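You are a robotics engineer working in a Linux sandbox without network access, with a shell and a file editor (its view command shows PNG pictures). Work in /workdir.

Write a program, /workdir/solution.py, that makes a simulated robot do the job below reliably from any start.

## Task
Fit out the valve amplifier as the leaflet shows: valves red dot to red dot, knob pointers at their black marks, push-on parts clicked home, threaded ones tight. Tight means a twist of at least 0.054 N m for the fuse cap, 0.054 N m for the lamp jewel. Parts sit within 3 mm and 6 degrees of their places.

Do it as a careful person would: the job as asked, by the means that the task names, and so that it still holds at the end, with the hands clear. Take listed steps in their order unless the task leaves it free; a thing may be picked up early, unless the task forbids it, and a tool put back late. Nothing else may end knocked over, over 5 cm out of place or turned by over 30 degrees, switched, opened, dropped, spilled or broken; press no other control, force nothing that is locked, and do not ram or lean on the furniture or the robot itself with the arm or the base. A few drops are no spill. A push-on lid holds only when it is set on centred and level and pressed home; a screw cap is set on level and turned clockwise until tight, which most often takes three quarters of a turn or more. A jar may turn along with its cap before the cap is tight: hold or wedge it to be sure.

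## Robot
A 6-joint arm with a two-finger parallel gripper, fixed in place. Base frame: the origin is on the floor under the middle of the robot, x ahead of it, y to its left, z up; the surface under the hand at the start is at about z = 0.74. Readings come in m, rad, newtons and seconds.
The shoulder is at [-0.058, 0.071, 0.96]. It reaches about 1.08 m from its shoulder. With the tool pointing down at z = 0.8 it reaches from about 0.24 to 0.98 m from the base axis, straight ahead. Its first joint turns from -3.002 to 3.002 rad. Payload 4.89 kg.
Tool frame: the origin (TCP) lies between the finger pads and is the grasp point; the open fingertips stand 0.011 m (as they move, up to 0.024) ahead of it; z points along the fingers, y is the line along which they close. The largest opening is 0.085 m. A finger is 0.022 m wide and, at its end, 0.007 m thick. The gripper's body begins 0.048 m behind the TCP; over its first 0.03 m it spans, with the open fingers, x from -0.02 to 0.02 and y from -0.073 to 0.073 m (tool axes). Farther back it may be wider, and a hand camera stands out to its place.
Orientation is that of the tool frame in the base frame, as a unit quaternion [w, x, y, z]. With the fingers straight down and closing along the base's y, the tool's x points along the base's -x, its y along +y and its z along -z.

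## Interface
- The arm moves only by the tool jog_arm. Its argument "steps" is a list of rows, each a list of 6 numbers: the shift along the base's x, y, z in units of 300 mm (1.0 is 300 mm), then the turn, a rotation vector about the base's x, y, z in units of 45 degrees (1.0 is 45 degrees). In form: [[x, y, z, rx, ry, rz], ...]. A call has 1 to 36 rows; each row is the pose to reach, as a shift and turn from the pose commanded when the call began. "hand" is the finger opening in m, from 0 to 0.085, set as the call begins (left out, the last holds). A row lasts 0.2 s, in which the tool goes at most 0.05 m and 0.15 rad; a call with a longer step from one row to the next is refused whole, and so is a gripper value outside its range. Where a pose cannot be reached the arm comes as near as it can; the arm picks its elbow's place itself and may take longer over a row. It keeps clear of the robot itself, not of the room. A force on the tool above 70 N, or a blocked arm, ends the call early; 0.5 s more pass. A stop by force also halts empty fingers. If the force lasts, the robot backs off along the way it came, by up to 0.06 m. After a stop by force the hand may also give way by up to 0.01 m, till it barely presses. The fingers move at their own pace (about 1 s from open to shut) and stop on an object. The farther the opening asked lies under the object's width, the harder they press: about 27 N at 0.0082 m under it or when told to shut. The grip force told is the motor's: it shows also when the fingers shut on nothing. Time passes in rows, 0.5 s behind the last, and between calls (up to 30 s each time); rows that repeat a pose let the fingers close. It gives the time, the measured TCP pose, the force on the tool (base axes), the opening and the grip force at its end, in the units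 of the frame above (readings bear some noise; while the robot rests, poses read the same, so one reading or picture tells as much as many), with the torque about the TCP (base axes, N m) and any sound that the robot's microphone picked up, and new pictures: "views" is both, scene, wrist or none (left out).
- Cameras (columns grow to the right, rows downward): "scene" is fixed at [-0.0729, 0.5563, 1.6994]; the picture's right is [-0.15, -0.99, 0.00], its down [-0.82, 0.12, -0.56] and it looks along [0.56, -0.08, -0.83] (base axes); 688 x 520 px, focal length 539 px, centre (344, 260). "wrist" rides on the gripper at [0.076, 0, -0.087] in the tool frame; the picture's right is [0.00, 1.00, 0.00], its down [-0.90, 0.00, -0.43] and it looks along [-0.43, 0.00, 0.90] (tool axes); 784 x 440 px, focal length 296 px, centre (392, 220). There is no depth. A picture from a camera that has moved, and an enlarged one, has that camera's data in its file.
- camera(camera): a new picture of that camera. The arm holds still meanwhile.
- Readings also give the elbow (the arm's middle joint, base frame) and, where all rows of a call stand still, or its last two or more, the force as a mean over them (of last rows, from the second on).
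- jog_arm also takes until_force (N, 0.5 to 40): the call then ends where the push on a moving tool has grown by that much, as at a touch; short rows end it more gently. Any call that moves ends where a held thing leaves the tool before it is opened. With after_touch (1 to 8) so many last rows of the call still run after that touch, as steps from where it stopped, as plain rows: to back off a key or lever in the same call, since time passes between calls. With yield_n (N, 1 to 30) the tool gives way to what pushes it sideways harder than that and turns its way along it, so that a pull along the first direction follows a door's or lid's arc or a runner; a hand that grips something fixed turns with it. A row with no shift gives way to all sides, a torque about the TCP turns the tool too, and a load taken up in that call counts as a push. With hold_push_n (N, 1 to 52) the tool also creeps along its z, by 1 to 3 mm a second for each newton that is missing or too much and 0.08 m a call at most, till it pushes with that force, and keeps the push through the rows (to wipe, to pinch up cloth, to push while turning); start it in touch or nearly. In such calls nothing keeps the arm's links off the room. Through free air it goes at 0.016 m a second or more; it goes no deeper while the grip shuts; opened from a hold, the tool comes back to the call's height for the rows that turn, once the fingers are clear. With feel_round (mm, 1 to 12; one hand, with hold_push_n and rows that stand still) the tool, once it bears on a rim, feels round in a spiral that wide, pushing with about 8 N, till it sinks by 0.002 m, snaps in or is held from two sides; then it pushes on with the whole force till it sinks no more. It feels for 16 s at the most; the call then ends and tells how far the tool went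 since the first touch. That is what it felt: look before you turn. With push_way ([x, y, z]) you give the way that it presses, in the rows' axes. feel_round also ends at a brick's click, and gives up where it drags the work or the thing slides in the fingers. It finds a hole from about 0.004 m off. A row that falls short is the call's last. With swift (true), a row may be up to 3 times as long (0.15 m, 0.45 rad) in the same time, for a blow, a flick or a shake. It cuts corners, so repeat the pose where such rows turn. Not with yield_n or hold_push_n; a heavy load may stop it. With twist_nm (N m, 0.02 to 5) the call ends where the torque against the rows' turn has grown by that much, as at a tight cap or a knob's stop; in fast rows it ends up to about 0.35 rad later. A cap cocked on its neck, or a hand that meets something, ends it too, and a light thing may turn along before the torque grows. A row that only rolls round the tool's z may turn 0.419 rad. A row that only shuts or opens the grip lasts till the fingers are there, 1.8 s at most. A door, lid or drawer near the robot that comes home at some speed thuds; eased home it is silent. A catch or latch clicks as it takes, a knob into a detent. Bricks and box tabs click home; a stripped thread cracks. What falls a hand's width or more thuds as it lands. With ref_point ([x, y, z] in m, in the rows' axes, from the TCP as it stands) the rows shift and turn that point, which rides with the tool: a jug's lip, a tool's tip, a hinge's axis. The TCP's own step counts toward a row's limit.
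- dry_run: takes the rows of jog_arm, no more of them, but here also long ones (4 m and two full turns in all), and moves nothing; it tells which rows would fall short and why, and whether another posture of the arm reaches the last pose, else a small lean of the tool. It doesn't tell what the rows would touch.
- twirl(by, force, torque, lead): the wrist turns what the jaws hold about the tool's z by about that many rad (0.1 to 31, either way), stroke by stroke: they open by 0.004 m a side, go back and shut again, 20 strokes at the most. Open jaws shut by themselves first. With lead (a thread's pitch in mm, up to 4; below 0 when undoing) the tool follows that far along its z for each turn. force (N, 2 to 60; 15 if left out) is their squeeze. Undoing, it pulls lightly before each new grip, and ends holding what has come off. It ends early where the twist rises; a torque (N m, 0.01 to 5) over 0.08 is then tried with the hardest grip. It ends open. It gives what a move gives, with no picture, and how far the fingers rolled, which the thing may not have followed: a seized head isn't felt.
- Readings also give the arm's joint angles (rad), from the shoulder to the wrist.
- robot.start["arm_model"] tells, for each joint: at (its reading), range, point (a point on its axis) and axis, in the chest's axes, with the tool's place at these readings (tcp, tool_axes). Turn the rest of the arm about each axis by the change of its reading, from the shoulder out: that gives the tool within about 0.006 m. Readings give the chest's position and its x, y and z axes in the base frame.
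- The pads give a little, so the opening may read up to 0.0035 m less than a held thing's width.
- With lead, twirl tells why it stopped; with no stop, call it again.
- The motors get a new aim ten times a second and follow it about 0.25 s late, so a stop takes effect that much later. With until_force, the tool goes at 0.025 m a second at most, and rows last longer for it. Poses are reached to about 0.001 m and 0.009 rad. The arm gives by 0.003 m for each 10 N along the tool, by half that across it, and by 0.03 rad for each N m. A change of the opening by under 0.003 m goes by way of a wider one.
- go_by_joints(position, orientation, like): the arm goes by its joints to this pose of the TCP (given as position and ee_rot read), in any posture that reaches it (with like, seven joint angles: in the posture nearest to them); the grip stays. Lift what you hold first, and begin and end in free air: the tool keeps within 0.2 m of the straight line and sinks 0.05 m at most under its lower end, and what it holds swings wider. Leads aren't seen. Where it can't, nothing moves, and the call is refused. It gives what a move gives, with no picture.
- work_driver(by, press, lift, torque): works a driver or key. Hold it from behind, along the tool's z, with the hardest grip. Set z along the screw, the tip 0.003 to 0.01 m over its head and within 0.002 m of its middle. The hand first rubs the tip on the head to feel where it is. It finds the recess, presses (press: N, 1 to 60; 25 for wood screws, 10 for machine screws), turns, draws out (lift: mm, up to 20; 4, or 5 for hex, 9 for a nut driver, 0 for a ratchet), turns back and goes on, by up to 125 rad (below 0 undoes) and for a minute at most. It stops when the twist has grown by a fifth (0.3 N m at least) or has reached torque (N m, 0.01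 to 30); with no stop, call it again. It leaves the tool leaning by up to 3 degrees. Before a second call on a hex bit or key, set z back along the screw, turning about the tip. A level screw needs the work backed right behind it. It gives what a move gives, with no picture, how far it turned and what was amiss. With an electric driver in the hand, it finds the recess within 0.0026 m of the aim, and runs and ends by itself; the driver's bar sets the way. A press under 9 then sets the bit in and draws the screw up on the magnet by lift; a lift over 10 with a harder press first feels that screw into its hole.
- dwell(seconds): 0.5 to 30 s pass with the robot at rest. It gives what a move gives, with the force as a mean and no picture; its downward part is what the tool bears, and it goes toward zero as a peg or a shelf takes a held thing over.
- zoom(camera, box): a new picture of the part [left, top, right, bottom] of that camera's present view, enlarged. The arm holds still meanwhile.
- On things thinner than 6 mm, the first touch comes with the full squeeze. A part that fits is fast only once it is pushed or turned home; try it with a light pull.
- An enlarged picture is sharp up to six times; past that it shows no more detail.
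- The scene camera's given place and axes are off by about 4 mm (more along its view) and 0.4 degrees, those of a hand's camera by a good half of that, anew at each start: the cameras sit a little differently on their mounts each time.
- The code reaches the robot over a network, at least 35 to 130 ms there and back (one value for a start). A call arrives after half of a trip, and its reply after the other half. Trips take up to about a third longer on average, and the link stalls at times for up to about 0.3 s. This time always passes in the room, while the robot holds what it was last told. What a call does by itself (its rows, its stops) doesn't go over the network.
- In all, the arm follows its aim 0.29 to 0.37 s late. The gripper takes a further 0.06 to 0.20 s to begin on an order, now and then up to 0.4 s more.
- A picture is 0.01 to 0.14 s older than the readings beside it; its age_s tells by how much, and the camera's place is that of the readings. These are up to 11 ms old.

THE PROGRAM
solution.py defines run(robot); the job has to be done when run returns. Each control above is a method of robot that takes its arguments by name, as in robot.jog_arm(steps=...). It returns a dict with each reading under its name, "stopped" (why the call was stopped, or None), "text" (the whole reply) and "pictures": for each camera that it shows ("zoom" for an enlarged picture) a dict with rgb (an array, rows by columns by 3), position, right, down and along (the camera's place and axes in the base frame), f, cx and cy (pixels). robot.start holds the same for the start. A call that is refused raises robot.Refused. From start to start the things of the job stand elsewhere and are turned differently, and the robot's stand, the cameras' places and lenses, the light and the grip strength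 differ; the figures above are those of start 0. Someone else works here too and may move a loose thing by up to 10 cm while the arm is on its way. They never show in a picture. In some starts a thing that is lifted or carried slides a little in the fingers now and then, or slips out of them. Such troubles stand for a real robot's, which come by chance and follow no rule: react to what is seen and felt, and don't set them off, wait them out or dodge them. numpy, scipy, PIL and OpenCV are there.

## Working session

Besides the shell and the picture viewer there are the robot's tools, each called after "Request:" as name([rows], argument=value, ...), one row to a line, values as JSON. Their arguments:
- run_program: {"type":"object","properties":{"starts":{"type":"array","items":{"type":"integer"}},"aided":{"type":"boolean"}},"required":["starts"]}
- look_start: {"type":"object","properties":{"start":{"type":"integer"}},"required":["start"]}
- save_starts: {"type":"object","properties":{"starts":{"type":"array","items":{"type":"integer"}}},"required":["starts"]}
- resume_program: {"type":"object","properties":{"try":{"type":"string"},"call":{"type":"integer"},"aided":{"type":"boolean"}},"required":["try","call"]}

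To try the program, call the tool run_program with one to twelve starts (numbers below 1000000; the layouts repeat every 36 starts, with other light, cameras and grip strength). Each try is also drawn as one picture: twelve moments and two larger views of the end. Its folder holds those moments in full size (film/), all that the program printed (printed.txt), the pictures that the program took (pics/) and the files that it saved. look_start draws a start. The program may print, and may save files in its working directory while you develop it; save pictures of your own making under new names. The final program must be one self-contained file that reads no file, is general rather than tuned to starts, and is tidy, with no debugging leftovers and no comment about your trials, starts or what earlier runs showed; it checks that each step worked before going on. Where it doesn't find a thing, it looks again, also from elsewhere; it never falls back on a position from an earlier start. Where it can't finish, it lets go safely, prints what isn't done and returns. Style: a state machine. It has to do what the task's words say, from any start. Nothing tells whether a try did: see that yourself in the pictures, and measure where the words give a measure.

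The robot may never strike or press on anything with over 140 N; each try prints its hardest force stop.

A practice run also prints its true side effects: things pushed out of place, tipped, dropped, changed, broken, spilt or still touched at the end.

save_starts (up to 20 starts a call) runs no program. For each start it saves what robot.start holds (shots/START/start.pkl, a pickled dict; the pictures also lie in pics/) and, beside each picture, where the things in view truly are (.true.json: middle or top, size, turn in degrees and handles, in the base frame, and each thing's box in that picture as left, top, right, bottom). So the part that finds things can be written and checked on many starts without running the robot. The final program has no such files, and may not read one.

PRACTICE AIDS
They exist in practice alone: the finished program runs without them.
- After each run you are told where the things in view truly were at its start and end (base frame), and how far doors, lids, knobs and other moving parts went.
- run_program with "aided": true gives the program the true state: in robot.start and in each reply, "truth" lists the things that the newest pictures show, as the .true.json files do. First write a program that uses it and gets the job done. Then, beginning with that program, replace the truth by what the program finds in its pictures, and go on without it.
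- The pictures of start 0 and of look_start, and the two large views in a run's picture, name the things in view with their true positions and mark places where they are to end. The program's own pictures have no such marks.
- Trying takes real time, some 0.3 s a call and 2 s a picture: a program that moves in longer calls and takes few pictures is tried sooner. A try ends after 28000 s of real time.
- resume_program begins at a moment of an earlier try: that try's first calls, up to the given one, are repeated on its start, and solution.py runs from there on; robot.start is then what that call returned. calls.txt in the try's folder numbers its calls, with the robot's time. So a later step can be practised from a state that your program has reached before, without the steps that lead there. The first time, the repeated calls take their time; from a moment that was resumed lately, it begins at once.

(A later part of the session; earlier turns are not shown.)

```bash
cd /workdir/dev/src; cat 50_view.py 55_find.py
```

```text
# ---------------------------------------------------------------------------------------------------------------------
# Pictures.

class View:
    """A picture and its camera.  lens is the shared correction of that camera: shift, turn and focal length."""
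    FREE_ROWS = 240  # the fingers show below this row of the hand camera

    def __init__(self, picture, lens, rows=None, gains=1):
        self.rgb, self.lens = np.ascontiguousarray(picture["rgb"][:rows, :, :3] * gains, np.float32), lens
        u, _, vt = np.linalg.svd(np.array([picture["right"], picture["down"], picture["along"]]).T)
        self.stated = np.array(picture["position"]), u @ vt, picture["f"]
        self.centre = np.array([picture["cx"], picture["cy"]])

    def camera(self):
        position, axes, f = self.stated
        turn = Rotation.from_rotvec(self.lens[3:6]).as_matrix()
        return position + axes @ self.lens[:3], axes @ turn, f * (1 + self.lens[6])

    @property
    def position(self):
        return self.camera()[0]

    def pixels(self, points):
        position, axes, f = self.camera()
        q = (points - position) @ axes
        return self.centre + f * q[..., :2] / np.maximum(q[..., 2:], 1e-3)

    def shows(self, points):
        at = self.pixels(points)
        return np.all((at > 0) & (at < self.rgb.shape[1::-1]), -1)

    def rays(self, pixels):
        _, axes, f = self.camera()
        flat = (np.asarray(pixels) - self.centre) / f
        return unit(np.concatenate([flat, np.ones_like(flat[..., :1])], -1) @ axes.T)

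    def on_level(self, pixels, z):
        rays, position = self.rays(pixels), self.position
        return position + rays * (z - position[2]) / rays[..., 2:]

    def sample(self, points, image=None):
        """The image (the picture, if none is given) at these points; nan where they are out of sight."""
        image = self.rgb if image is None else np.float32(image)
        at = np.float32(np.clip(self.pixels(points) - 0.5, -9, 9999))
        values = cv2.remap(image, at.reshape(-1, at.shape[-2], 2), None, cv2.INTER_LINEAR,
                           borderMode=cv2.BORDER_CONSTANT, borderValue=(np.nan,) * 4)
        return values.reshape(at.shape[:-1] + image.shape[2:])

    def colours(self, blur=0.8):
        """Brightness, and the logarithms of red over green and of green over blue."""
        smooth = cv2.GaussianBlur(self.rgb, (0, 0), blur)
        red, green, blue = np.log(smooth + 3).transpose(2, 0, 1)
        return smooth.mean(2), red - green, green - blue

    def table_mask(self):
        _, warm, yellow = self.colours(1.0)
        return np.float32((warm > 0.33) & (warm - yellow > 0.25))


def blobs(mask):
    """The connected patches of a mask."""
    count, labels = cv2.connectedComponents(np.uint8(mask))
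    return [labels == i for i in range(1, count)]


def table_points(views, base):
    """Points of the room's table level where the pictures show the table's colour."""
    points = level_grid(Frame(base, 0), 1.5, 4 * MM, TABLE_Z)
    mask = np.any([view.sample(points, view.table_mask()) > 0.5 for view in views], 0)
    mask = cv2.morphologyEx(np.uint8(mask), cv2.MORPH_OPEN, np.ones((5, 5)))
    _, labels, stats, _ = cv2.connectedComponentsWithStats(mask)
    return points[(mask > 0) & (stats[labels, cv2.CC_STAT_AREA] > 300)]


def white_balance(views):
    """Gains for red, green and blue that give the table its own colour, whatever the light and the camera."""
    cloth = np.vstack([view.rgb[view.table_mask() > 0] for view in views])
    low, high = np.percentile(cloth[:, 0], (25, 75))
    return TABLE_COLOUR / cloth[(cloth[:, 0] >= low) & (cloth[:, 0] <= high)].mean(0)


def find_table(views, base):
    """The table's frame and half sizes."""
    centre, sizes, angle = cv2.minAreaRect(np.float32(table_points(views, base)[:, :2]))
    yaw = np.radians(angle) + (np.pi / 2 if sizes[0] > sizes[1] else 0)
    yaw += np.pi * (heading(yaw)[:2] @ (centre - base[:2]) < 0)
    return Frame(np.r_[centre, TABLE_Z], wrap(yaw)), np.sort(sizes) / 2


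def find_easel(views, table, half):
    """The frame of the easel whose sloping sheet best explains where paper hides the table."""
    masks = []
    for view in views:
        light, warm, yellow = view.colours(1.0)
        rows, columns = np.indices(light.shape) + 0.5
        behind = table.local(view.on_level(np.stack([columns, rows], -1), TABLE_Z))
        cloth = view.table_mask()
        paper = ((abs(warm - 0.05) < 0.13) & (warm + yellow > -0.02) & (light > np.median(light[cloth > 0]))
                 & np.all(abs(behind) < half - 0.02, -1))
        masks.append(cv2.GaussianBlur(np.float32(paper) - 2 * cloth, (0, 0), 1.5))
    run = World.EASEL_HEIGHT / np.tan(World.EASEL_SLOPE)

    def scores(places, count):
        up, side = (g.ravel() for g in np.meshgrid((np.arange(count) + 0.5) / count, np.linspace(-1, 1, 2 * count)))
        ahead, yaw = heading(places[:, None, 2]), places[:, None, 2]
        points = (table.world(places[:, None, :2], TABLE_Z) + up[:, None] * World.EASEL_HEIGHT * UP
                  + (run * up - World.EASEL_HALF[0])[:, None] * ahead
                  + side[:, None] * World.EASEL_HALF[1] * heading(yaw + np.pi / 2))
        return sum(np.nansum(view.sample(points, mask), 1) for view, mask in zip(views, masks))

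    def around(middle, spans, counts):
        axes = [m + np.linspace(-span, span, count) for m, span, count in zip(middle, spans, counts)]
        return np.stack(np.meshgrid(*axes), -1).reshape(-1, 3)

    places = around((half[0] - 0.16, 0, table.yaw), (0.1, half[1] - 0.15, 0.3), (11, 41, 7))
    for count, shrink in ((8, 1), (20, 0.4), (40, 0.15), (60, 0)):
        best = places[np.argmax(scores(places, count))]
        places = around(best, shrink * np.array([0.02, 0.02, 0.1]), (7, 7, 7))
    return Frame(table.world(best[:2], TABLE_Z), best[2])


def find_deck(views, table, half):
    """The middle of the largest patch of the deck's blue."""
    points = level_grid(table, half, 4 * MM, DECK_Z)
    blue = [view.sample(points, np.float32(sum(view.colours()[1:]) < -0.02)) > 0.5 for view in views]
    density = cv2.GaussianBlur(np.float32(np.any(blue, 0)), (0, 0), 22, borderType=cv2.BORDER_CONSTANT)
    return points[density > 0.8 * density.max()].mean(0) if density.max() > 0.1 else None


def find_chassis(view, middle):
    """The chassis' frame from the row of red dots on its blue deck, or None."""
    points = level_grid(Frame(middle, 0), 0.28, 1 * MM, DECK_Z)
    _, warm, _ = view.colours(0.6)
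    warm = np.nan_to_num(view.sample(points, warm))
    around = cv2.medianBlur(np.uint8(np.clip(warm * 100 + 100, 0, 255)), 17) / 100 - 1
    count, labels, stats, _ = cv2.connectedComponentsWithStats(np.uint8((warm > around + 0.45) & (around < 0.05)))
    spots = np.array([points[labels == i].mean(0) for i in range(1, count) if 15 < stats[i, cv2.CC_STAT_AREA] < 110])
    best, best_score = None, 3.5
    for a in spots:
        for b in spots:
            for i, j in zip(*np.triu_indices(len(DOTS), 3)):
                if abs(np.linalg.norm(b - a) / (DOTS[j, 0] - DOTS[i, 0]) - 1) < 0.03:
                    frame = Frame((a + b) / 2, bearing(b - a))
                    frame.origin = frame.world(-(DOTS[i] + DOTS[j]) / 2, DECK_Z)
                    misses = np.linalg.norm(frame.world(DOTS, DECK_Z)[:, None] - spots, axis=2).min(1)
                    score = np.sum(np.exp(-(misses / (4 * MM)) ** 2))
                    if score > best_score:
                        best, best_score = frame, score
    return best


def dot_sightings(view, chassis, search):
    """(view, index, pixel) for each red dot of the chassis that shows whole within search of its place."""
    sightings, step = [], 0.2 * MM
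    for index, place in enumerate(chassis.world(DOTS, DECK_Z)):
        points = level_grid(Frame(place, 0), search + 5 * MM, step, DECK_Z)
        red, green, blue = np.nan_to_num(view.sample(points)).transpose(2, 0, 1)
        for blob in blobs(red > 1.5 * green + 5):
            if not 25 < blob.sum() * (step / MM) ** 2 < 55:
                continue
            near = ndimage.binary_dilation(blob, iterations=5)
            ring = ndimage.binary_dilation(near, iterations=3) & ~near
            shade = green + blue - red
            outside, inside = np.median(shade[ring]), np.median(shade[blob])
            if np.mean(blue[ring] > 0.9 * red[ring]) < 0.9 or green[ring].min() < 1:
                continue
            weight = np.clip((outside - shade[near]) / (outside - inside) / 0.6 - 1 / 3, 0, 1)
            spread = np.linalg.eigvalsh(np.cov(points[near][:, :2].T, aweights=weight))
            if spread[1] < 1.12 * spread[0]:
                sightings.append((view, index, view.pixels(np.average(points[near], 0, weight))))
    return sightings


def fit_chassis(sightings, chassis, lens=None):
    """The chassis' frame and the typical miss.  If lens is given, the camera's correction is fitted too, in place."""
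    doubt = np.array([4 * MM] * 3 + [0.006] * 3 + [0.005])

    def misses(x):
        prior = x[3:] / doubt * 0.1 if lens is not None else []
        if lens is not None:
            lens[:] = x[3:]
        places = Frame(x[:2], x[2]).world(DOTS, DECK_Z)
        return np.r_[np.ravel([(view.on_level(pixel, DECK_Z) - places[index])[:2] / MM
                               for view, index, pixel in sightings]), prior]

    start = np.r_[chassis.origin[:2], chassis.yaw, [] if lens is None else lens]
    rough = least_squares(misses, start, x_scale=MM, loss="soft_l1", f_scale=2)
    x = least_squares(misses, rough.x, x_scale=MM, loss="cauchy", f_scale=0.2).x
    return Frame(np.r_[x[:2], DECK_Z], x[2]), np.percentile(abs(misses(x)), 80) * MM


# ---------------------------------------------------------------------------------------------------------------------
# Finding the loose things: each guess of a thing's place is scored by the colours that its surface would cover.

UNSEEN, GROUND, TAN, BROWN, RED, WHITE, GREY, BLACK = range(8)
GLASS, CHROME, DARK, BARE = (WHITE, GREY), (WHITE, GREY, BLACK, RED), (GREY, BLACK), ()
PROFILES = {  # colours, and the (radius, height) in mm of the line that sweeps out that piece of surface
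    SMALL: [(GLASS, [(10.5, 7), (10.5, 44)]), (CHROME, [(10, 44), (8.5, 48.5), (5, 51), (0, 52)])],
    OUTPUT: [((BLACK, GROUND), [(16, 13), (16, 37)]), (GLASS, [(14.2, 38), (14.2, 72)]),
             (CHROME, [(13.7, 72), (12, 78), (7, 82.4), (0, 84)])],
    RECTIFIER: [((BROWN, GROUND), [(16, 13), (16, 38)]), (GLASS, [(15.6, 38), (15.6, 90)]),
                (CHROME, [(15, 90), (13, 96), (8, 100.3), (0, 102)])],
    SHIELD: [(GLASS, [(14.3, 58), (12, 58)]), ((WHITE,), [(12, 58), (6, 58)]), (DARK, [(6, 58), (0, 58)]),
             (BARE, [(22, 58), (18, 58)])],
    FUSE: [((*GLASS, GROUND), [(3, 26), (3, 32)]), (GLASS, [(2.7, 32), (0, 32)]), (BARE, [(9, 22.5), (7, 22.5)])],
    CAP: [((GREY,), [(8, 22), (0, 22)]), (BARE, [(15, 22), (12, 22)])],
    JEWEL: [(GLASS, [(9.6, 11), (8, 11)]), ((RED, GROUND), [(7.5, 12), (4, 16), (0, 17)]),
            (BARE, [(15, 11), (12, 11)])],
    KNOB: [((TAN,), [(11, 3), (6, 5), (6, 15), (0, 15)])]}
VALVES = SMALL, OUTPUT, RECTIFIER
SUNK = {SMALL: 13 * MM, OUTPUT: 20 * MM, RECTIFIER: 20 * MM, FUSE: 22 * MM}  # how deep a part stands in a holder


def colour_names(view):
    light, warm, yellow = view.colours(0.7)
    cloth = view.table_mask() > 0
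    shade = light / np.median(light[cloth] if cloth.sum() > 500 else light / 2)
    return np.uint8(np.select(
        [shade < 0.42, (warm > 0.72) & (shade > 0.9), (warm > 0.33) & (yellow < 0.45 * warm),
         (warm > 0.36) & (yellow < warm), yellow > 0.18 + 0.2 * np.maximum(warm, 0), warm > 0.25, shade > 1.5],
        [BLACK, RED, GROUND, BROWN, TAN, GROUND, WHITE], GREY))


def votes(colours):
    """What each colour says for a surface that should show one of these.  Mirrored ground says nothing."""
    table = np.full(8, -0.3)
    table[[GROUND, TAN]] = -1
    if colours is BARE:
        table = np.where(np.isin(range(8), (GROUND, TAN, BLACK)), 0.0, -1.0)
    table[list(colours)], table[UNSEEN] = 1, 0
    table[GROUND] = min(table[GROUND], 0)
    return table


@dataclass
class Skin:
    """Samples of a thing's surface in its own frame: points, normals as long as their areas in mm², and votes."""
    points: np.ndarray
    normals: np.ndarray
    votes: np.ndarray

    @classmethod
    def of_part(cls, kind, sunk=0.0):
        samples = []
        for colours, line in PROFILES[kind]:
            for a, b in zip(np.array(line[:-1], float), np.array(line[1:], float)):
                rings = int(np.ceil(np.linalg.norm(b - a) / min(5, kind.radius / 3 / MM)))
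                dr, dz = (b - a) / rings
                for ring in range(rings):
                    radius, z = a + (b - a) * (ring + 0.5) / rings
                    for out in heading(np.pi / 6 * (np.arange(12) + ring / 2)) if z * MM > sunk else ():
                        samples.append(((radius * out + z * UP) * MM, (dz * out - dr * UP) * radius * np.pi / 6,
                                        votes(colours)))
        return cls(*map(np.array, zip(*samples)))

    @classmethod
    def of_holder(cls):
        half = np.r_[World.HOLDER_HALF, (HOLDER_Z - TABLE_Z) / 2] / MM
        samples, ticks = [], [np.linspace(-h, h, 2 * n + 1)[1::2] for h, n in zip(half, (47, 14, 5))]
        for axis, sign in ((0, 1), (0, -1), (1, 1), (1, -1), (2, 1)):
            face = np.stack(np.meshgrid(*ticks[:axis], [sign * half[axis]], *ticks[axis + 1:]), -1).reshape(-1, 3)
            normal = np.eye(3)[axis] * sign * 4 * np.prod(half) / half[axis] / len(face)
            samples += [((point + half[2] * UP) * MM, normal, votes((TAN,))) for point in face]
        return cls(*map(np.array, zip(*samples)))


def stance(yaws, lying):
    """Rotation matrices of things that stand with these yaws, or lie with their tops toward these headings."""
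    ahead = heading(yaws)
    left, up = np.cross(UP, ahead), np.broadcast_to(UP, ahead.shape)
    return np.stack([left, up, ahead] if lying else [ahead, left, up], -1)


class Evidence:
    """The colour names of several views, with all that is already accounted for struck out."""

    def __init__(self, views, world):
        self.views, self.world = views, world
        self.names = [colour_names(view) for view in views]
        signs = np.array([(-1, -1), (1, -1), (1, 1), (-1, 1)])
        for view, names in zip(views, self.names):
            pixels = np.stack(np.indices(names.shape)[::-1], -1) + 0.5
            beyond = np.any(abs(world.table.local(view.on_level(pixels, TABLE_Z))) > world.table_half - 4 * MM, -1)
            names[beyond & (names != GROUND) | (view.rays(pixels)[..., 2] > -0.3)] = UNSEEN
        self.strike([world.chassis.world(signs * (CHASSIS_HALF + 2 * MM), z) for z in (TABLE_Z, DECK_Z)])
        for x, y, half_x, half_y, height in TRANSFORMERS:
            self.strike([world.chassis.world((x, y) + signs * (half_x, half_y), z) for z in (DECK_Z, DECK_Z + height)])
        half = World.EASEL_HALF + 12 * MM
        self.strike([world.easel.world(signs * half, TABLE_Z),
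                     world.easel.world(signs * half * (0.3, 1) + (0.6 * half[0], 0), TABLE_Z + World.EASEL_HEIGHT)])

    def strike(self, corners, was=range(8), becomes=UNSEEN):
        for view, names in zip(self.views, self.names):
            outline = np.int32(np.clip(view.pixels(np.vstack(corners)), -9000, 9000))
            inside = cv2.fillConvexPoly(np.zeros_like(names), cv2.convexHull(outline), 1) > 0
            names[inside & np.isin(names, was)] = becomes

    def strike_part(self, part):
        side = unit(np.cross(part.axis, [1, 1, 1]))
        angles = np.arange(16)[:, None] * np.pi / 8
        ring = (part.kind.radius + 2 * MM) * (np.cos(angles) * side + np.sin(angles) * np.cross(part.axis, side))
        self.strike([part.foot + ring, part.foot + ring + part.axis * part.kind.height], range(TAN, 8))

    def look_up(self, index, points, image):
        columns, rows = np.moveaxis(np.int32(np.clip(self.views[index].pixels(points), -1, 9000) + 1) - 1, -1, 0)
        inside = (columns >= 0) & (columns < image.shape[1]) & (rows >= 0) & (rows < image.shape[0])
        return np.where(inside, image[rows * inside, columns * inside], UNSEEN)

    def filled(self, points):
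        """Whether something shows near these points in the views that see them."""
        shown = empty = np.zeros(len(points), int)
        for index, names in enumerate(self.names):
            near = cv2.dilate(np.uint8((names > GROUND) & (names < BLACK)), np.ones((9, 9))) * TAN
            found = self.look_up(index, points, np.where(near, near, np.minimum(names, GROUND)))
            shown, empty = shown + (found == TAN), empty + (found == GROUND)
        return shown > 2 * empty

    def scores(self, skin, feet, axes):
        """The votes for each guess, summed by area over all views, and the area that was there to vote."""
        total, area = np.zeros((2, len(feet)))
        for index, view in enumerate(self.views):
            at = view.pixels(feet)
            near = np.flatnonzero(np.all((at > -150) & (at < np.add(view.rgb.shape[1::-1], 150)), 1))
            points = feet[near, None] + skin.points @ axes[near].transpose(0, 2, 1)
            names = self.look_up(index, points, self.names[index])
            toward = unit(view.position - feet[near] - skin.points.mean(0)[2] * UP)
            toward = np.einsum("nij,ni->nj", axes[near], toward)
            weights = np.maximum(toward @ skin.normals.T, 0) * (names != UNSEEN)
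            total[near] += np.sum(weights * skin.votes[np.arange(len(skin.votes)), names], 1)
            area[near] += weights @ (skin.votes[:, GROUND] < 0)
        return total, area

    def polish(self, skin, foot, yaw, lying, turning):
        """The best guess near the given one: its score, area, foot and yaw."""
        moves = np.stack(np.meshgrid([0, -1, 1], [0, -1, 1], [0, -1, 1] if turning else [0]), -1).reshape(-1, 3)
        pivot = skin.points.mean(0)[2] if lying else 0
        step = 4
        for _ in range(30):
            yaws = yaw + moves[:, 2] * step * 0.015
            feet = foot + moves * (step * MM, step * MM, 0) + pivot * (heading(yaw) - heading(yaws))
            total, area = self.scores(skin, feet, stance(yaws, lying))
            best = np.argmax(total)
            foot, yaw, step = feet[best], yaws[best], step if best else step / 2
            if step < 0.5:
                break
        return total[best], area[best], foot, yaw

    def holders(self):
        """The frames of the wooden holders.  Their wood then counts as ground."""
        points = level_grid(self.world.table, self.world.table_half, 2 * MM, HOLDER_Z)
        names = np.array([self.look_up(index, points, names) for index, names in enumerate(self.names)])
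        wood = np.uint8(np.sum(names == TAN, 0) > np.sum(names == GROUND, 0))
        wood = cv2.morphologyEx(wood, cv2.MORPH_CLOSE, np.ones((3, 3)))
        spots = points[::4, ::4][cv2.blur(np.float32(wood), (25, 25))[::4, ::4] > 0.35]
        skin, holders = Skin.of_holder(), []
        sparse = Skin(skin.points[::23], skin.normals[::23], skin.votes[::23])
        feet, yaws = np.repeat(spots * (1, 1, 0) + TABLE_Z * UP, 18, 0), np.tile(YAWS[:18], len(spots))
        while len(feet) and len(holders) < 4:
            best = np.argmax(self.scores(sparse, feet, stance(yaws, False))[0])
            total, area, foot, yaw = self.polish(skin, feet[best], yaws[best], False, True)
            if total < max(2500, 0.35 * area):
                break
            holders.append(Frame(foot, yaw))
            corners = np.array([(-1, -1), (1, -1), (1, 1), (-1, 1)]) * (World.HOLDER_HALF + 4 * MM)
            self.strike([holders[-1].world(corners, z) for z in (TABLE_Z, HOLDER_Z)], (TAN,), GROUND)
        return holders

    def guesses(self, kind, spots):
        """(skin, feet, yaws, lying) for each way in which a part of this kind may rest at these spots of the table."""
        clear = np.ones(len(spots), bool)
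        for holder in self.world.holders:
            clear &= np.any(abs(holder.local(spots)) > World.HOLDER_HALF, 1)
            if kind in SUNK:
                line = level_grid(holder, (85 * MM, 2 * MM), 1 * MM, HOLDER_Z - SUNK[kind]).reshape(-1, 3)
                line = line[self.filled(line + (kind.height - 2 * MM) * UP)]
                yield Skin.of_part(kind, SUNK[kind]), line, np.zeros(len(line)), False
        spots, skin = spots[clear], Skin.of_part(kind)
        feet = spots[self.filled(spots + (kind.height - 2 * MM) * UP)]
        yield skin, feet, np.zeros(len(feet)), False
        if kind in VALVES:
            middles = spots[::2] + kind.radius * UP
            middles = middles[self.filled(middles + kind.radius * UP) & self.filled(middles)]
            yaws = np.tile(YAWS[::2], len(middles))
            feet = np.repeat(middles, len(YAWS[::2]), 0) - 0.6 * kind.height * heading(yaws)
            likely = np.all([self.filled(feet + along * kind.height * heading(yaws)) for along in (0.4, 0.8)], 0)
            yield skin, feet[likely], yaws[likely], True

    def gone(self, part):
        """Whether the views show bare ground where this part should be."""
        sunk = HOLDER_Z - part.foot[2] if part.upright and part.foot[2] > TABLE_Z + 2 * MM else 0
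        axes = stance(bearing(part.axis[None]), not part.upright)
        total, area = self.scores(Skin.of_part(part.kind, sunk), part.foot[None], axes)
        L('   hover', total, area)
        return total[0] < -0.35 * area[0]

    def parts(self, wanted):
        """Loose parts of the wanted kinds (listed once for each that is missing), the most evident first."""
        pool, wanted, found = [], list(wanted), []
        spots = level_grid(self.world.table, self.world.table_half, 3 * MM, TABLE_Z).reshape(-1, 3)
        for part in self.world.parts:
            if part.fitted:
                self.strike_part(part)
        for kind in dict.fromkeys(wanted):
            for skin, feet, yaws, lying in self.guesses(kind, spots):
                total, area = self.scores(skin, feet, stance(yaws, lying))
                while len(total) and total.max() > 0:
                    best = np.argmax(total)
                    if total[best] > 0.15 * area[best]:
                        pool.append((kind, skin, lying, *self.polish(skin, feet[best], yaws[best], lying, lying)[2:]))
                    apart = np.linalg.norm(feet - feet[best], axis=1)
                    total[apart < kind.radius + 0.2 * kind.height * lying + 3 * MM] = 0
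        while pool:
            total, area = np.array([self.scores(skin, foot[None], stance(np.array([yaw]), lying))
                                    for _, skin, lying, foot, yaw in pool])[..., 0].T
            least = np.array([0.4 * np.pi * (min(kind.radius, 11 * MM) / MM) ** 2 for kind, *_ in pool])
            good = (total > 0.4 * area) & (total > least)
            if not good.any():
                break
            best = np.argmax(good * total * np.minimum(total / np.maximum(area, 1), 1))
            kind, _, lying, foot, yaw = pool[best]
            found.append(Part(kind, foot, heading(yaw) if lying else UP))
            L('   found', kind.name, foot, lying, total[best], area[best])
            self.strike_part(found[-1])
            wanted.remove(kind)
            pool = [guess for guess, ok in zip(pool, good) if ok and guess[0] in wanted]
        return found
```

```bash
cd /workdir/dev/src; cat 60_measure.py 70_eyes.py
```

```text
# ---------------------------------------------------------------------------------------------------------------------
# Measuring an upright part from close by: its outlines are matched with the picture's edges.

def ring(z, radius):
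    """An outline: its height, and points with their normals as complex numbers, in mm."""
    normals = np.exp(1j * np.linspace(0, 2 * np.pi, 30 + int(12 * radius), endpoint=False))
    return z, radius * normals, normals


def strokes(z, *ends):
    """An outline of straight strokes, and of their mirror images in the part's y axis."""
    points = [np.linspace(a, b, int(2 * abs(b - a)) + 1) for a, b in ends]
    normals = np.concatenate([np.full(len(p), 1j * (b - a) / abs(b - a)) for p, (a, b) in zip(points, ends)])
    points = np.concatenate(points)
    return z, np.r_[points, -points.conj()], np.r_[normals, -normals.conj()]


OUTLINES = {
    SMALL: [ring(44.5, 10.35), ring(53, 1.75), ring(53, 1.2)],
    OUTPUT: [ring(72.5, 14.15)],
    RECTIFIER: [ring(90.5, 15.6)],
    SHIELD: [ring(58, 5.9), ring(58, 12.95), ring(57, 14.2)],
    FUSE: [ring(31.5, 3.05)],
    CAP: [ring(22, 7.45)],
    JEWEL: [ring(11, 9.5), ring(11, 7.8)],
    KNOB: [ring(2.5, 10.95), strokes(15, (0.8 + 0j, 0.8 + 15.8j), (0j, 0.8 + 0j), (15.8j, 0.8 + 15.8j)),
           strokes(14.5, (-13j, 4 - 13j), (4.5 - 12.5j, 5.2 - 5j), (5 + 5j, 1.4 + 16j))]}
DOME_DOTS = {SMALL: (7.7, 49.8), OUTPUT: (10, 80.8), RECTIFIER: (11.7, 98.3)}  # radius, height in mm
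GLASS_TUBES = {SMALL: (10.5, 7, 44), OUTPUT: (14.2, 38, 72), RECTIFIER: (15.6, 38, 90)}  # radius, from, to in mm
FINE, SEARCH, LEAST_QUALITY = 0.1 * MM, 7 * MM, 0.38


def edge_field(view, middle, z, half):
    """Edges on a level patch, as complex numbers whose angle is twice the edge's normal."""
    patch = view.sample(level_grid(Frame(middle, 0), half, FINE, z))
    smooth = cv2.GaussianBlur(np.log(patch + 12), (0, 0), 1.5)
    slope = np.gradient(smooth, axis=1) + 1j * np.gradient(smooth, axis=0)
    edges = np.nan_to_num(np.mean(slope ** 2, 2))
    return 2 * edges / (abs(edges) + 0.012 ** 2) ** 0.85


def match_outlines(view, outlines, origin, yaws, search):
    """The origin (within search of the given one) and yaw at which outlines fit the edges best, and how well."""
    reach = int((max(abs(points).max() for _, points, _ in outlines) + 1) * MM / FINE)
    room = int(round(search / FINE))
    fields = [edge_field(view, origin, origin[2] + z * MM, (reach + room) * FINE) for z, _, _ in outlines]
    best = origin, 0.0, -np.inf
    for yaw in yaws:
        score = 0
        for edges, (_, points, normals) in zip(fields, outlines):
            kernel, at = np.zeros((2 * reach + 1,) * 2, complex), points * np.exp(1j * yaw) * MM / FINE
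            np.add.at(kernel, (reach + np.int32(at.imag.round()), reach + np.int32(at.real.round())),
                      (normals * np.exp(1j * yaw)) ** 2)
            score += cv2.matchTemplate(np.float32(np.dstack([edges.real, edges.imag])),
                                       np.float32(np.dstack([kernel.real, kernel.imag])), cv2.TM_CCORR)
        score = cv2.GaussianBlur(score, (0, 0), 0.8) / sum(len(points) for _, points, _ in outlines)
        row, column = np.unravel_index(np.argmax(score), score.shape)
        if score[row, column] > best[2]:
            best = origin + np.array([column - room, row - room, 0]) * FINE, yaw, score[row, column]
    return best


def dome_dot_yaw(view, kind, foot):
    """The yaw of an upright valve from the red dot on its dome, or None."""
    radius, height = np.multiply(DOME_DOTS[kind], MM)
    points = level_grid(Frame(foot, 0), radius + 4 * MM, FINE, foot[2] + height)
    off = abs(np.linalg.norm((points - foot)[..., :2], axis=-1) - radius)
    rgb = np.nan_to_num(view.sample(points))
    red = cv2.GaussianBlur(rgb[..., 0] - 1.6 * rgb[..., 1:].max(-1), (0, 0), 1.5)
    core = cv2.GaussianBlur(red, (0, 0), 8) * (off < 1 * MM)
    peak = np.unravel_index(np.argmax(core), core.shape)
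    dot = (red > 0.4 * core[peak]) & (np.linalg.norm(points - points[peak], axis=-1) < 4.5 * MM)
    if core[peak] < 12 or not 12 < dot.sum() * (FINE / MM) ** 2 < 32:
        return None
    return wrap(bearing(points[dot].mean(0) - foot) + np.pi / 2)


def pointer_yaw(view, foot):
    """The rough yaw of a knob: the way in which a dark line runs between light flanks."""
    yaws = np.radians(np.arange(0, 360, 3))
    ahead, best = heading(yaws + np.pi / 2), (-np.inf, foot, 0.0)
    for shift in level_grid(Frame(np.zeros(3), 0), 1.5 * MM, 0.75 * MM, 0).reshape(-1, 3):
        middle = foot + shift + KNOB.height * UP + np.linspace(1.5, 11, 12)[:, None, None] * MM * ahead
        line, left, right, tail = (np.nan_to_num(view.sample(points, view.rgb[..., 1])).mean(0) for points in (
            middle, middle + 1.7 * MM * heading(yaws), middle - 1.7 * MM * heading(yaws),
            middle - 12.5 * MM * ahead))
        score = np.minimum(np.minimum(left, right), tail) - line
        if score.max() > best[0]:
            best = score.max(), foot + shift, yaws[np.argmax(score)]
    return best[1:]


def measure_upright(view, part):
    """The upright part as this view shows it near its supposed place, or None."""
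    kind, outlines, yaw = part.kind, OUTLINES[part.kind], 0.0
    if kind is KNOB:
        foot, yaw = pointer_yaw(view, match_outlines(view, outlines[:1], part.foot, [0], SEARCH)[0])
        foot, yaw, _ = match_outlines(view, outlines, foot, yaw + np.radians(np.arange(-9, 10, 1.5)), 2 * MM)
        foot, yaw, quality = match_outlines(view, outlines, foot, yaw + np.radians(np.arange(-1.2, 1.3, 0.4)), 0.5 * MM)
    else:
        foot, _, quality = match_outlines(view, outlines, part.foot, [0], SEARCH)
    if kind in VALVES:
        yaw = dome_dot_yaw(view, kind, foot)
    L('   quality', kind.name, quality, yaw)
    return replace(part, foot=foot, yaw=yaw) if quality > LEAST_QUALITY and yaw is not None else None


def measure_lying(view, part):
    """The same for a valve that lies: its glass gives its place, and its foot is at the end where pins show."""
    radius, low, high = GLASS_TUBES[part.kind]
    end = (high - low) / 2 * 1j
    outlines = [strokes(0, (radius - end, radius + end)),
                strokes(0.75 * radius, *((0.4 * radius + y, 0.85 * radius + y) for y in (-end, end)))]
    offset = (low + high) / 2 * MM
    yaws = bearing(part.axis) - np.pi / 2 + np.radians(np.arange(-12, 13, 1.5))
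    middle, yaw, quality = match_outlines(view, outlines, part.foot + offset * part.axis, yaws, 12 * MM)

    def stripes(axis):
        place = Frame(middle + (3.5 * MM - offset + (part.kind is not SMALL) * 5 * MM) * axis, yaw)
        patch = view.sample(level_grid(place, (0.7 * part.kind.radius, 2 * MM), 0.25 * MM, middle[2]))
        return abs(np.diff(np.nan_to_num(patch[..., 1]).mean(0))).sum()

    axis = max(heading(yaw + np.array([0.5, -0.5]) * np.pi), key=stripes)
    L('   quality', part.kind.name, quality, stripes(axis), stripes(-axis))
    return replace(part, foot=middle - offset * axis, axis=axis) if quality > LEAST_QUALITY else None


# ---------------------------------------------------------------------------------------------------------------------
# Looking round.

class Eyes:
    """Takes the hand camera to where things can be seen, and keeps the world up to date."""

    def __init__(self, robot, arm, planner):
        self.robot, self.arm, self.planner, self.world = robot, arm, planner, planner.world
        self.lens, self.gains = np.zeros(7), np.ones(3)
        self.wide = robot.start["pictures"]["wrist"]

    def go(self, goal, opening=None):
        """Takes the empty hand to goal along a clear route."""
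        arm = self.arm
        for _ in range(4):
            route = self.planner.route(arm.aim, goal, max(arm.opening, opening or 0))
            if route and arm.follow(route, hand=opening):
                return
            if route and arm.stopped:
                break
            arm.line(shifted(arm.aim, 0.04 * unit(self.planner.roomy_place() - arm.position)), until_force=6)
        raise Trouble("the hand could not get to its place")

    def zoom(self, point, margin, rows=View.FREE_ROWS):
        """An enlarged picture of a point with a margin round it, as far as that is in sight."""
        arm, wide = self.arm, self.wide
        q = (point - arm.position - arm.axes @ CAMERA_PLACE) @ arm.axes @ CAMERA_AXES
        scale = wide["f"] / max(q[2], 0.05)
        at, size = scale * q[:2] + (wide["cx"], wide["cy"]), np.array([wide["rgb"].shape[1], rows])
        low, high = np.clip(at - scale * margin, 0, size - 40), np.clip(at + scale * margin, 40, size)
        picture = self.robot.zoom(camera="wrist", box=[int(v) for v in (*low, *high)])["pictures"]["zoom"]
        rows = int(picture["cy"] + (rows - wide["cy"]) * picture["f"] / wide["f"])
        return View(picture, self.lens, rows, self.gains)

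    def look(self, target, distance, margin, direction=UP, yaw=None):
        """An enlarged picture of target from about this distance and direction, with about this yaw of the hand."""
        yaw, weight = (self.arm.aim[3], 0.1) if yaw is None else (yaw, 1.0)
        pose = self.planner.viewpoint(target, distance, unit(direction), yaw, self.arm.opening, weight)
        if pose is None:
            raise Trouble("there is no clear place to look from")
        self.go(pose)
        return self.zoom(target, margin)

    def overview(self, attempt):
        """Finds the table, the leaflet's easel and the chassis from high above."""
        arm, world, base = self.arm, self.world, self.world.kinematics.shoulder
        scene = View(self.robot.start["pictures"]["scene"], np.zeros(7))
        seen = table_points([scene, View(self.wide, self.lens, View.FREE_ROWS)], base)
        middle = (seen.mean(0) if len(seen) else arm.position) - base
        ahead = bearing(middle)
        place = base + heading(ahead) * np.clip(np.hypot(*middle[:2]) - 0.2 + 0.05 * (attempt % 3), 0.5, 0.65)
        place[2] = TABLE_Z + 0.52 - 0.05 * (attempt % 2)
        unfolded = arm.take_usual_posture(place)
        arm.follow([np.r_[place, arm.aim[3:]]], hand=0.04)
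        if not (unfolded or arm.take_usual_posture(place)):
            raise Trouble("the arm could not take its usual posture")
        pictures = []
        for turn, tilt in ((0, 0), (0.5, 0.35), (-0.5, 0.35)):
            arm.follow(world.kinematics.unwound(np.r_[place, ahead + turn, tilt]))
            pictures.append(self.robot.camera(camera="wrist")["pictures"]["wrist"])
        views = [View(picture, self.lens, View.FREE_ROWS) for picture in pictures]
        if len(table_points(views, base)) < 8000:
            raise Trouble("the table was not found")
        self.gains = white_balance(views)
        views = [View(picture, self.lens, View.FREE_ROWS, self.gains) for picture in pictures]
        table = find_table(views, base)
        world.table, world.table_half = table
        world.easel, deck = find_easel(views, *table), find_deck(views, *table)
        if deck is None:
            raise Trouble("the chassis was not found")
        self.find_chassis(deck)

    def find_chassis(self, near):
        """Looks for the chassis near this point, from above and then from the sides."""
        for attempt in range(5):
            view = self.look(near, 0.42, 0.25, UP + 0.3 * (attempt > 0) * heading(attempt * np.pi / 2))
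            chassis = find_chassis(view, near)
            if chassis:
                return self.world.move_chassis(chassis)
        raise Trouble("the chassis was not found")

    def calibrate(self):
        """Looks at the chassis' dots from many sides, and fits the chassis' place and the camera's errors to them."""
        world, views = self.world, []
        ahead = bearing(world.chassis.origin - world.kinematics.shoulder)
        for k, turn in enumerate(np.linspace(2.5, -2.5, 8)):
            target = world.chassis.world(((-0.105, 0.085)[k // 2 % 2], -0.03), DECK_Z)
            side = heading(world.chassis.yaw - np.pi / 2 + (-0.9, 0, 0.9)[k % 3])
            views.append(self.look(target, (0.2, 0.3)[k % 2], (0.075, 0.15)[k % 2], UP + 0.3 * side, ahead + turn))
        for search in (18 * MM, 3 * MM):
            sightings = [sighting for view in views for sighting in dot_sightings(view, world.chassis, search)]
            if len(sightings) < 12:
                raise Trouble("too few of the chassis' dots were seen")
            world.chassis, miss = fit_chassis(sightings, world.chassis, self.lens)
        L('calibration', len(sightings), miss * 1000, self.lens * 1000)
        if miss > 0.4 * MM:
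            raise Trouble("the camera could not be calibrated")

    def check_chassis(self, place):
        """Makes sure that the chassis still stands where it stood, near this place on it; else measures it anew."""
        def sightings_at(x, search):
            target = world.chassis.world((np.clip(x, -0.09, 0.08), -0.03), DECK_Z)
            view = self.look(target, 0.25, 0.11, UP + 0.25 * heading(world.chassis.yaw - np.pi / 2))
            return dot_sightings(view, world.chassis, search)

        world = self.world
        misses = [view.on_level(pixel, DECK_Z) - world.chassis.world(DOTS[index], DECK_Z)
                  for view, index, pixel in sightings_at(place[0], 6 * MM)]
        L('   chassis', np.array(misses).reshape(-1, 3)[:, :2] * 1000)
        if len(misses) > 1 and np.linalg.norm(np.median(misses, 0)) < 0.35 * MM:
            return
        if len(misses) < 2:
            self.find_chassis(world.chassis.origin)
        sightings = [sighting for x in (-1, 0, 1) for sighting in sightings_at(x, 10 * MM)]
        if len({index for _, index, _ in sightings}) < 4:
            raise Trouble("too few of the chassis' dots were seen")
        world.move_chassis(fit_chassis(sightings, world.chassis)[0])
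        L('   chassis moved', world.chassis.origin, world.chassis.yaw)

    def survey_views(self, slant):
        """Pictures that between them show each free spot of the table twice, and what may stand on it."""
        world, views = self.world, []
        spots = level_grid(world.table, world.table_half - 0.02, 0.03, TABLE_Z).reshape(-1, 3)
        spots = spots[(world.easel_gap(spots) > 0) & (box_gap(world.chassis, CHASSIS_HALF, DECK_Z, spots) > 0)]
        apart = np.linalg.norm(spots[:, None] - spots, axis=2)
        wanted, target = np.full(len(spots), 2), self.arm.position
        while np.sum(wanted ** 2) > 8 and len(views) < 24:
            best = np.argmax((apart < 0.13) @ wanted ** 2 / (1 + np.linalg.norm((spots - target)[:, :2], axis=1)))
            target = spots[best]
            views.append(self.look(target, 0.4, 0.19, UP + slant * heading(2.4 * len(views))))
            seen = views[-1].shows(spots) & views[-1].shows(spots + 0.08 * UP) | (apart[best] < 0.08)
            wanted = np.maximum(wanted - seen, 0)
        return views

    def survey(self, kinds):
        """Finds the holders and the loose parts of these kinds, and looks again from other sides if one is missing."""
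        world, views = self.world, []
        for slant in (0.12, 0.35):
            views += self.survey_views(slant)
            evidence = Evidence(views, world)
            world.holders = evidence.holders()
            loose = evidence.parts(kinds)
            world.parts = [part for part in world.parts if part.fitted] + loose
            L('survey', len(views), len(world.holders), len(loose), len(kinds))
            if len(loose) == len(kinds):
                return

    def measure(self, part):
        """The part as it shows from close above, tried from up to three places; None if it is not there."""
        for attempt in range(3):
            direction = UP + 0.15 * (attempt > 0) * heading(3.0 * attempt)
            if part.upright:
                view = self.look(part.foot + part.kind.height * UP, 0.2, 0.03, direction)
                found = measure_upright(view, part)
            else:
                found = measure_lying(self.look(part.middle, 0.2, 0.07, direction), part)
            if found:
                return found
        return None

    def still_there(self, part):
        """A last look between the fingers before they go down."""
        view = self.zoom(part.middle, 0.05, self.wide["rgb"].shape[0])
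        return not Evidence([view], self.world).gone(part)
```

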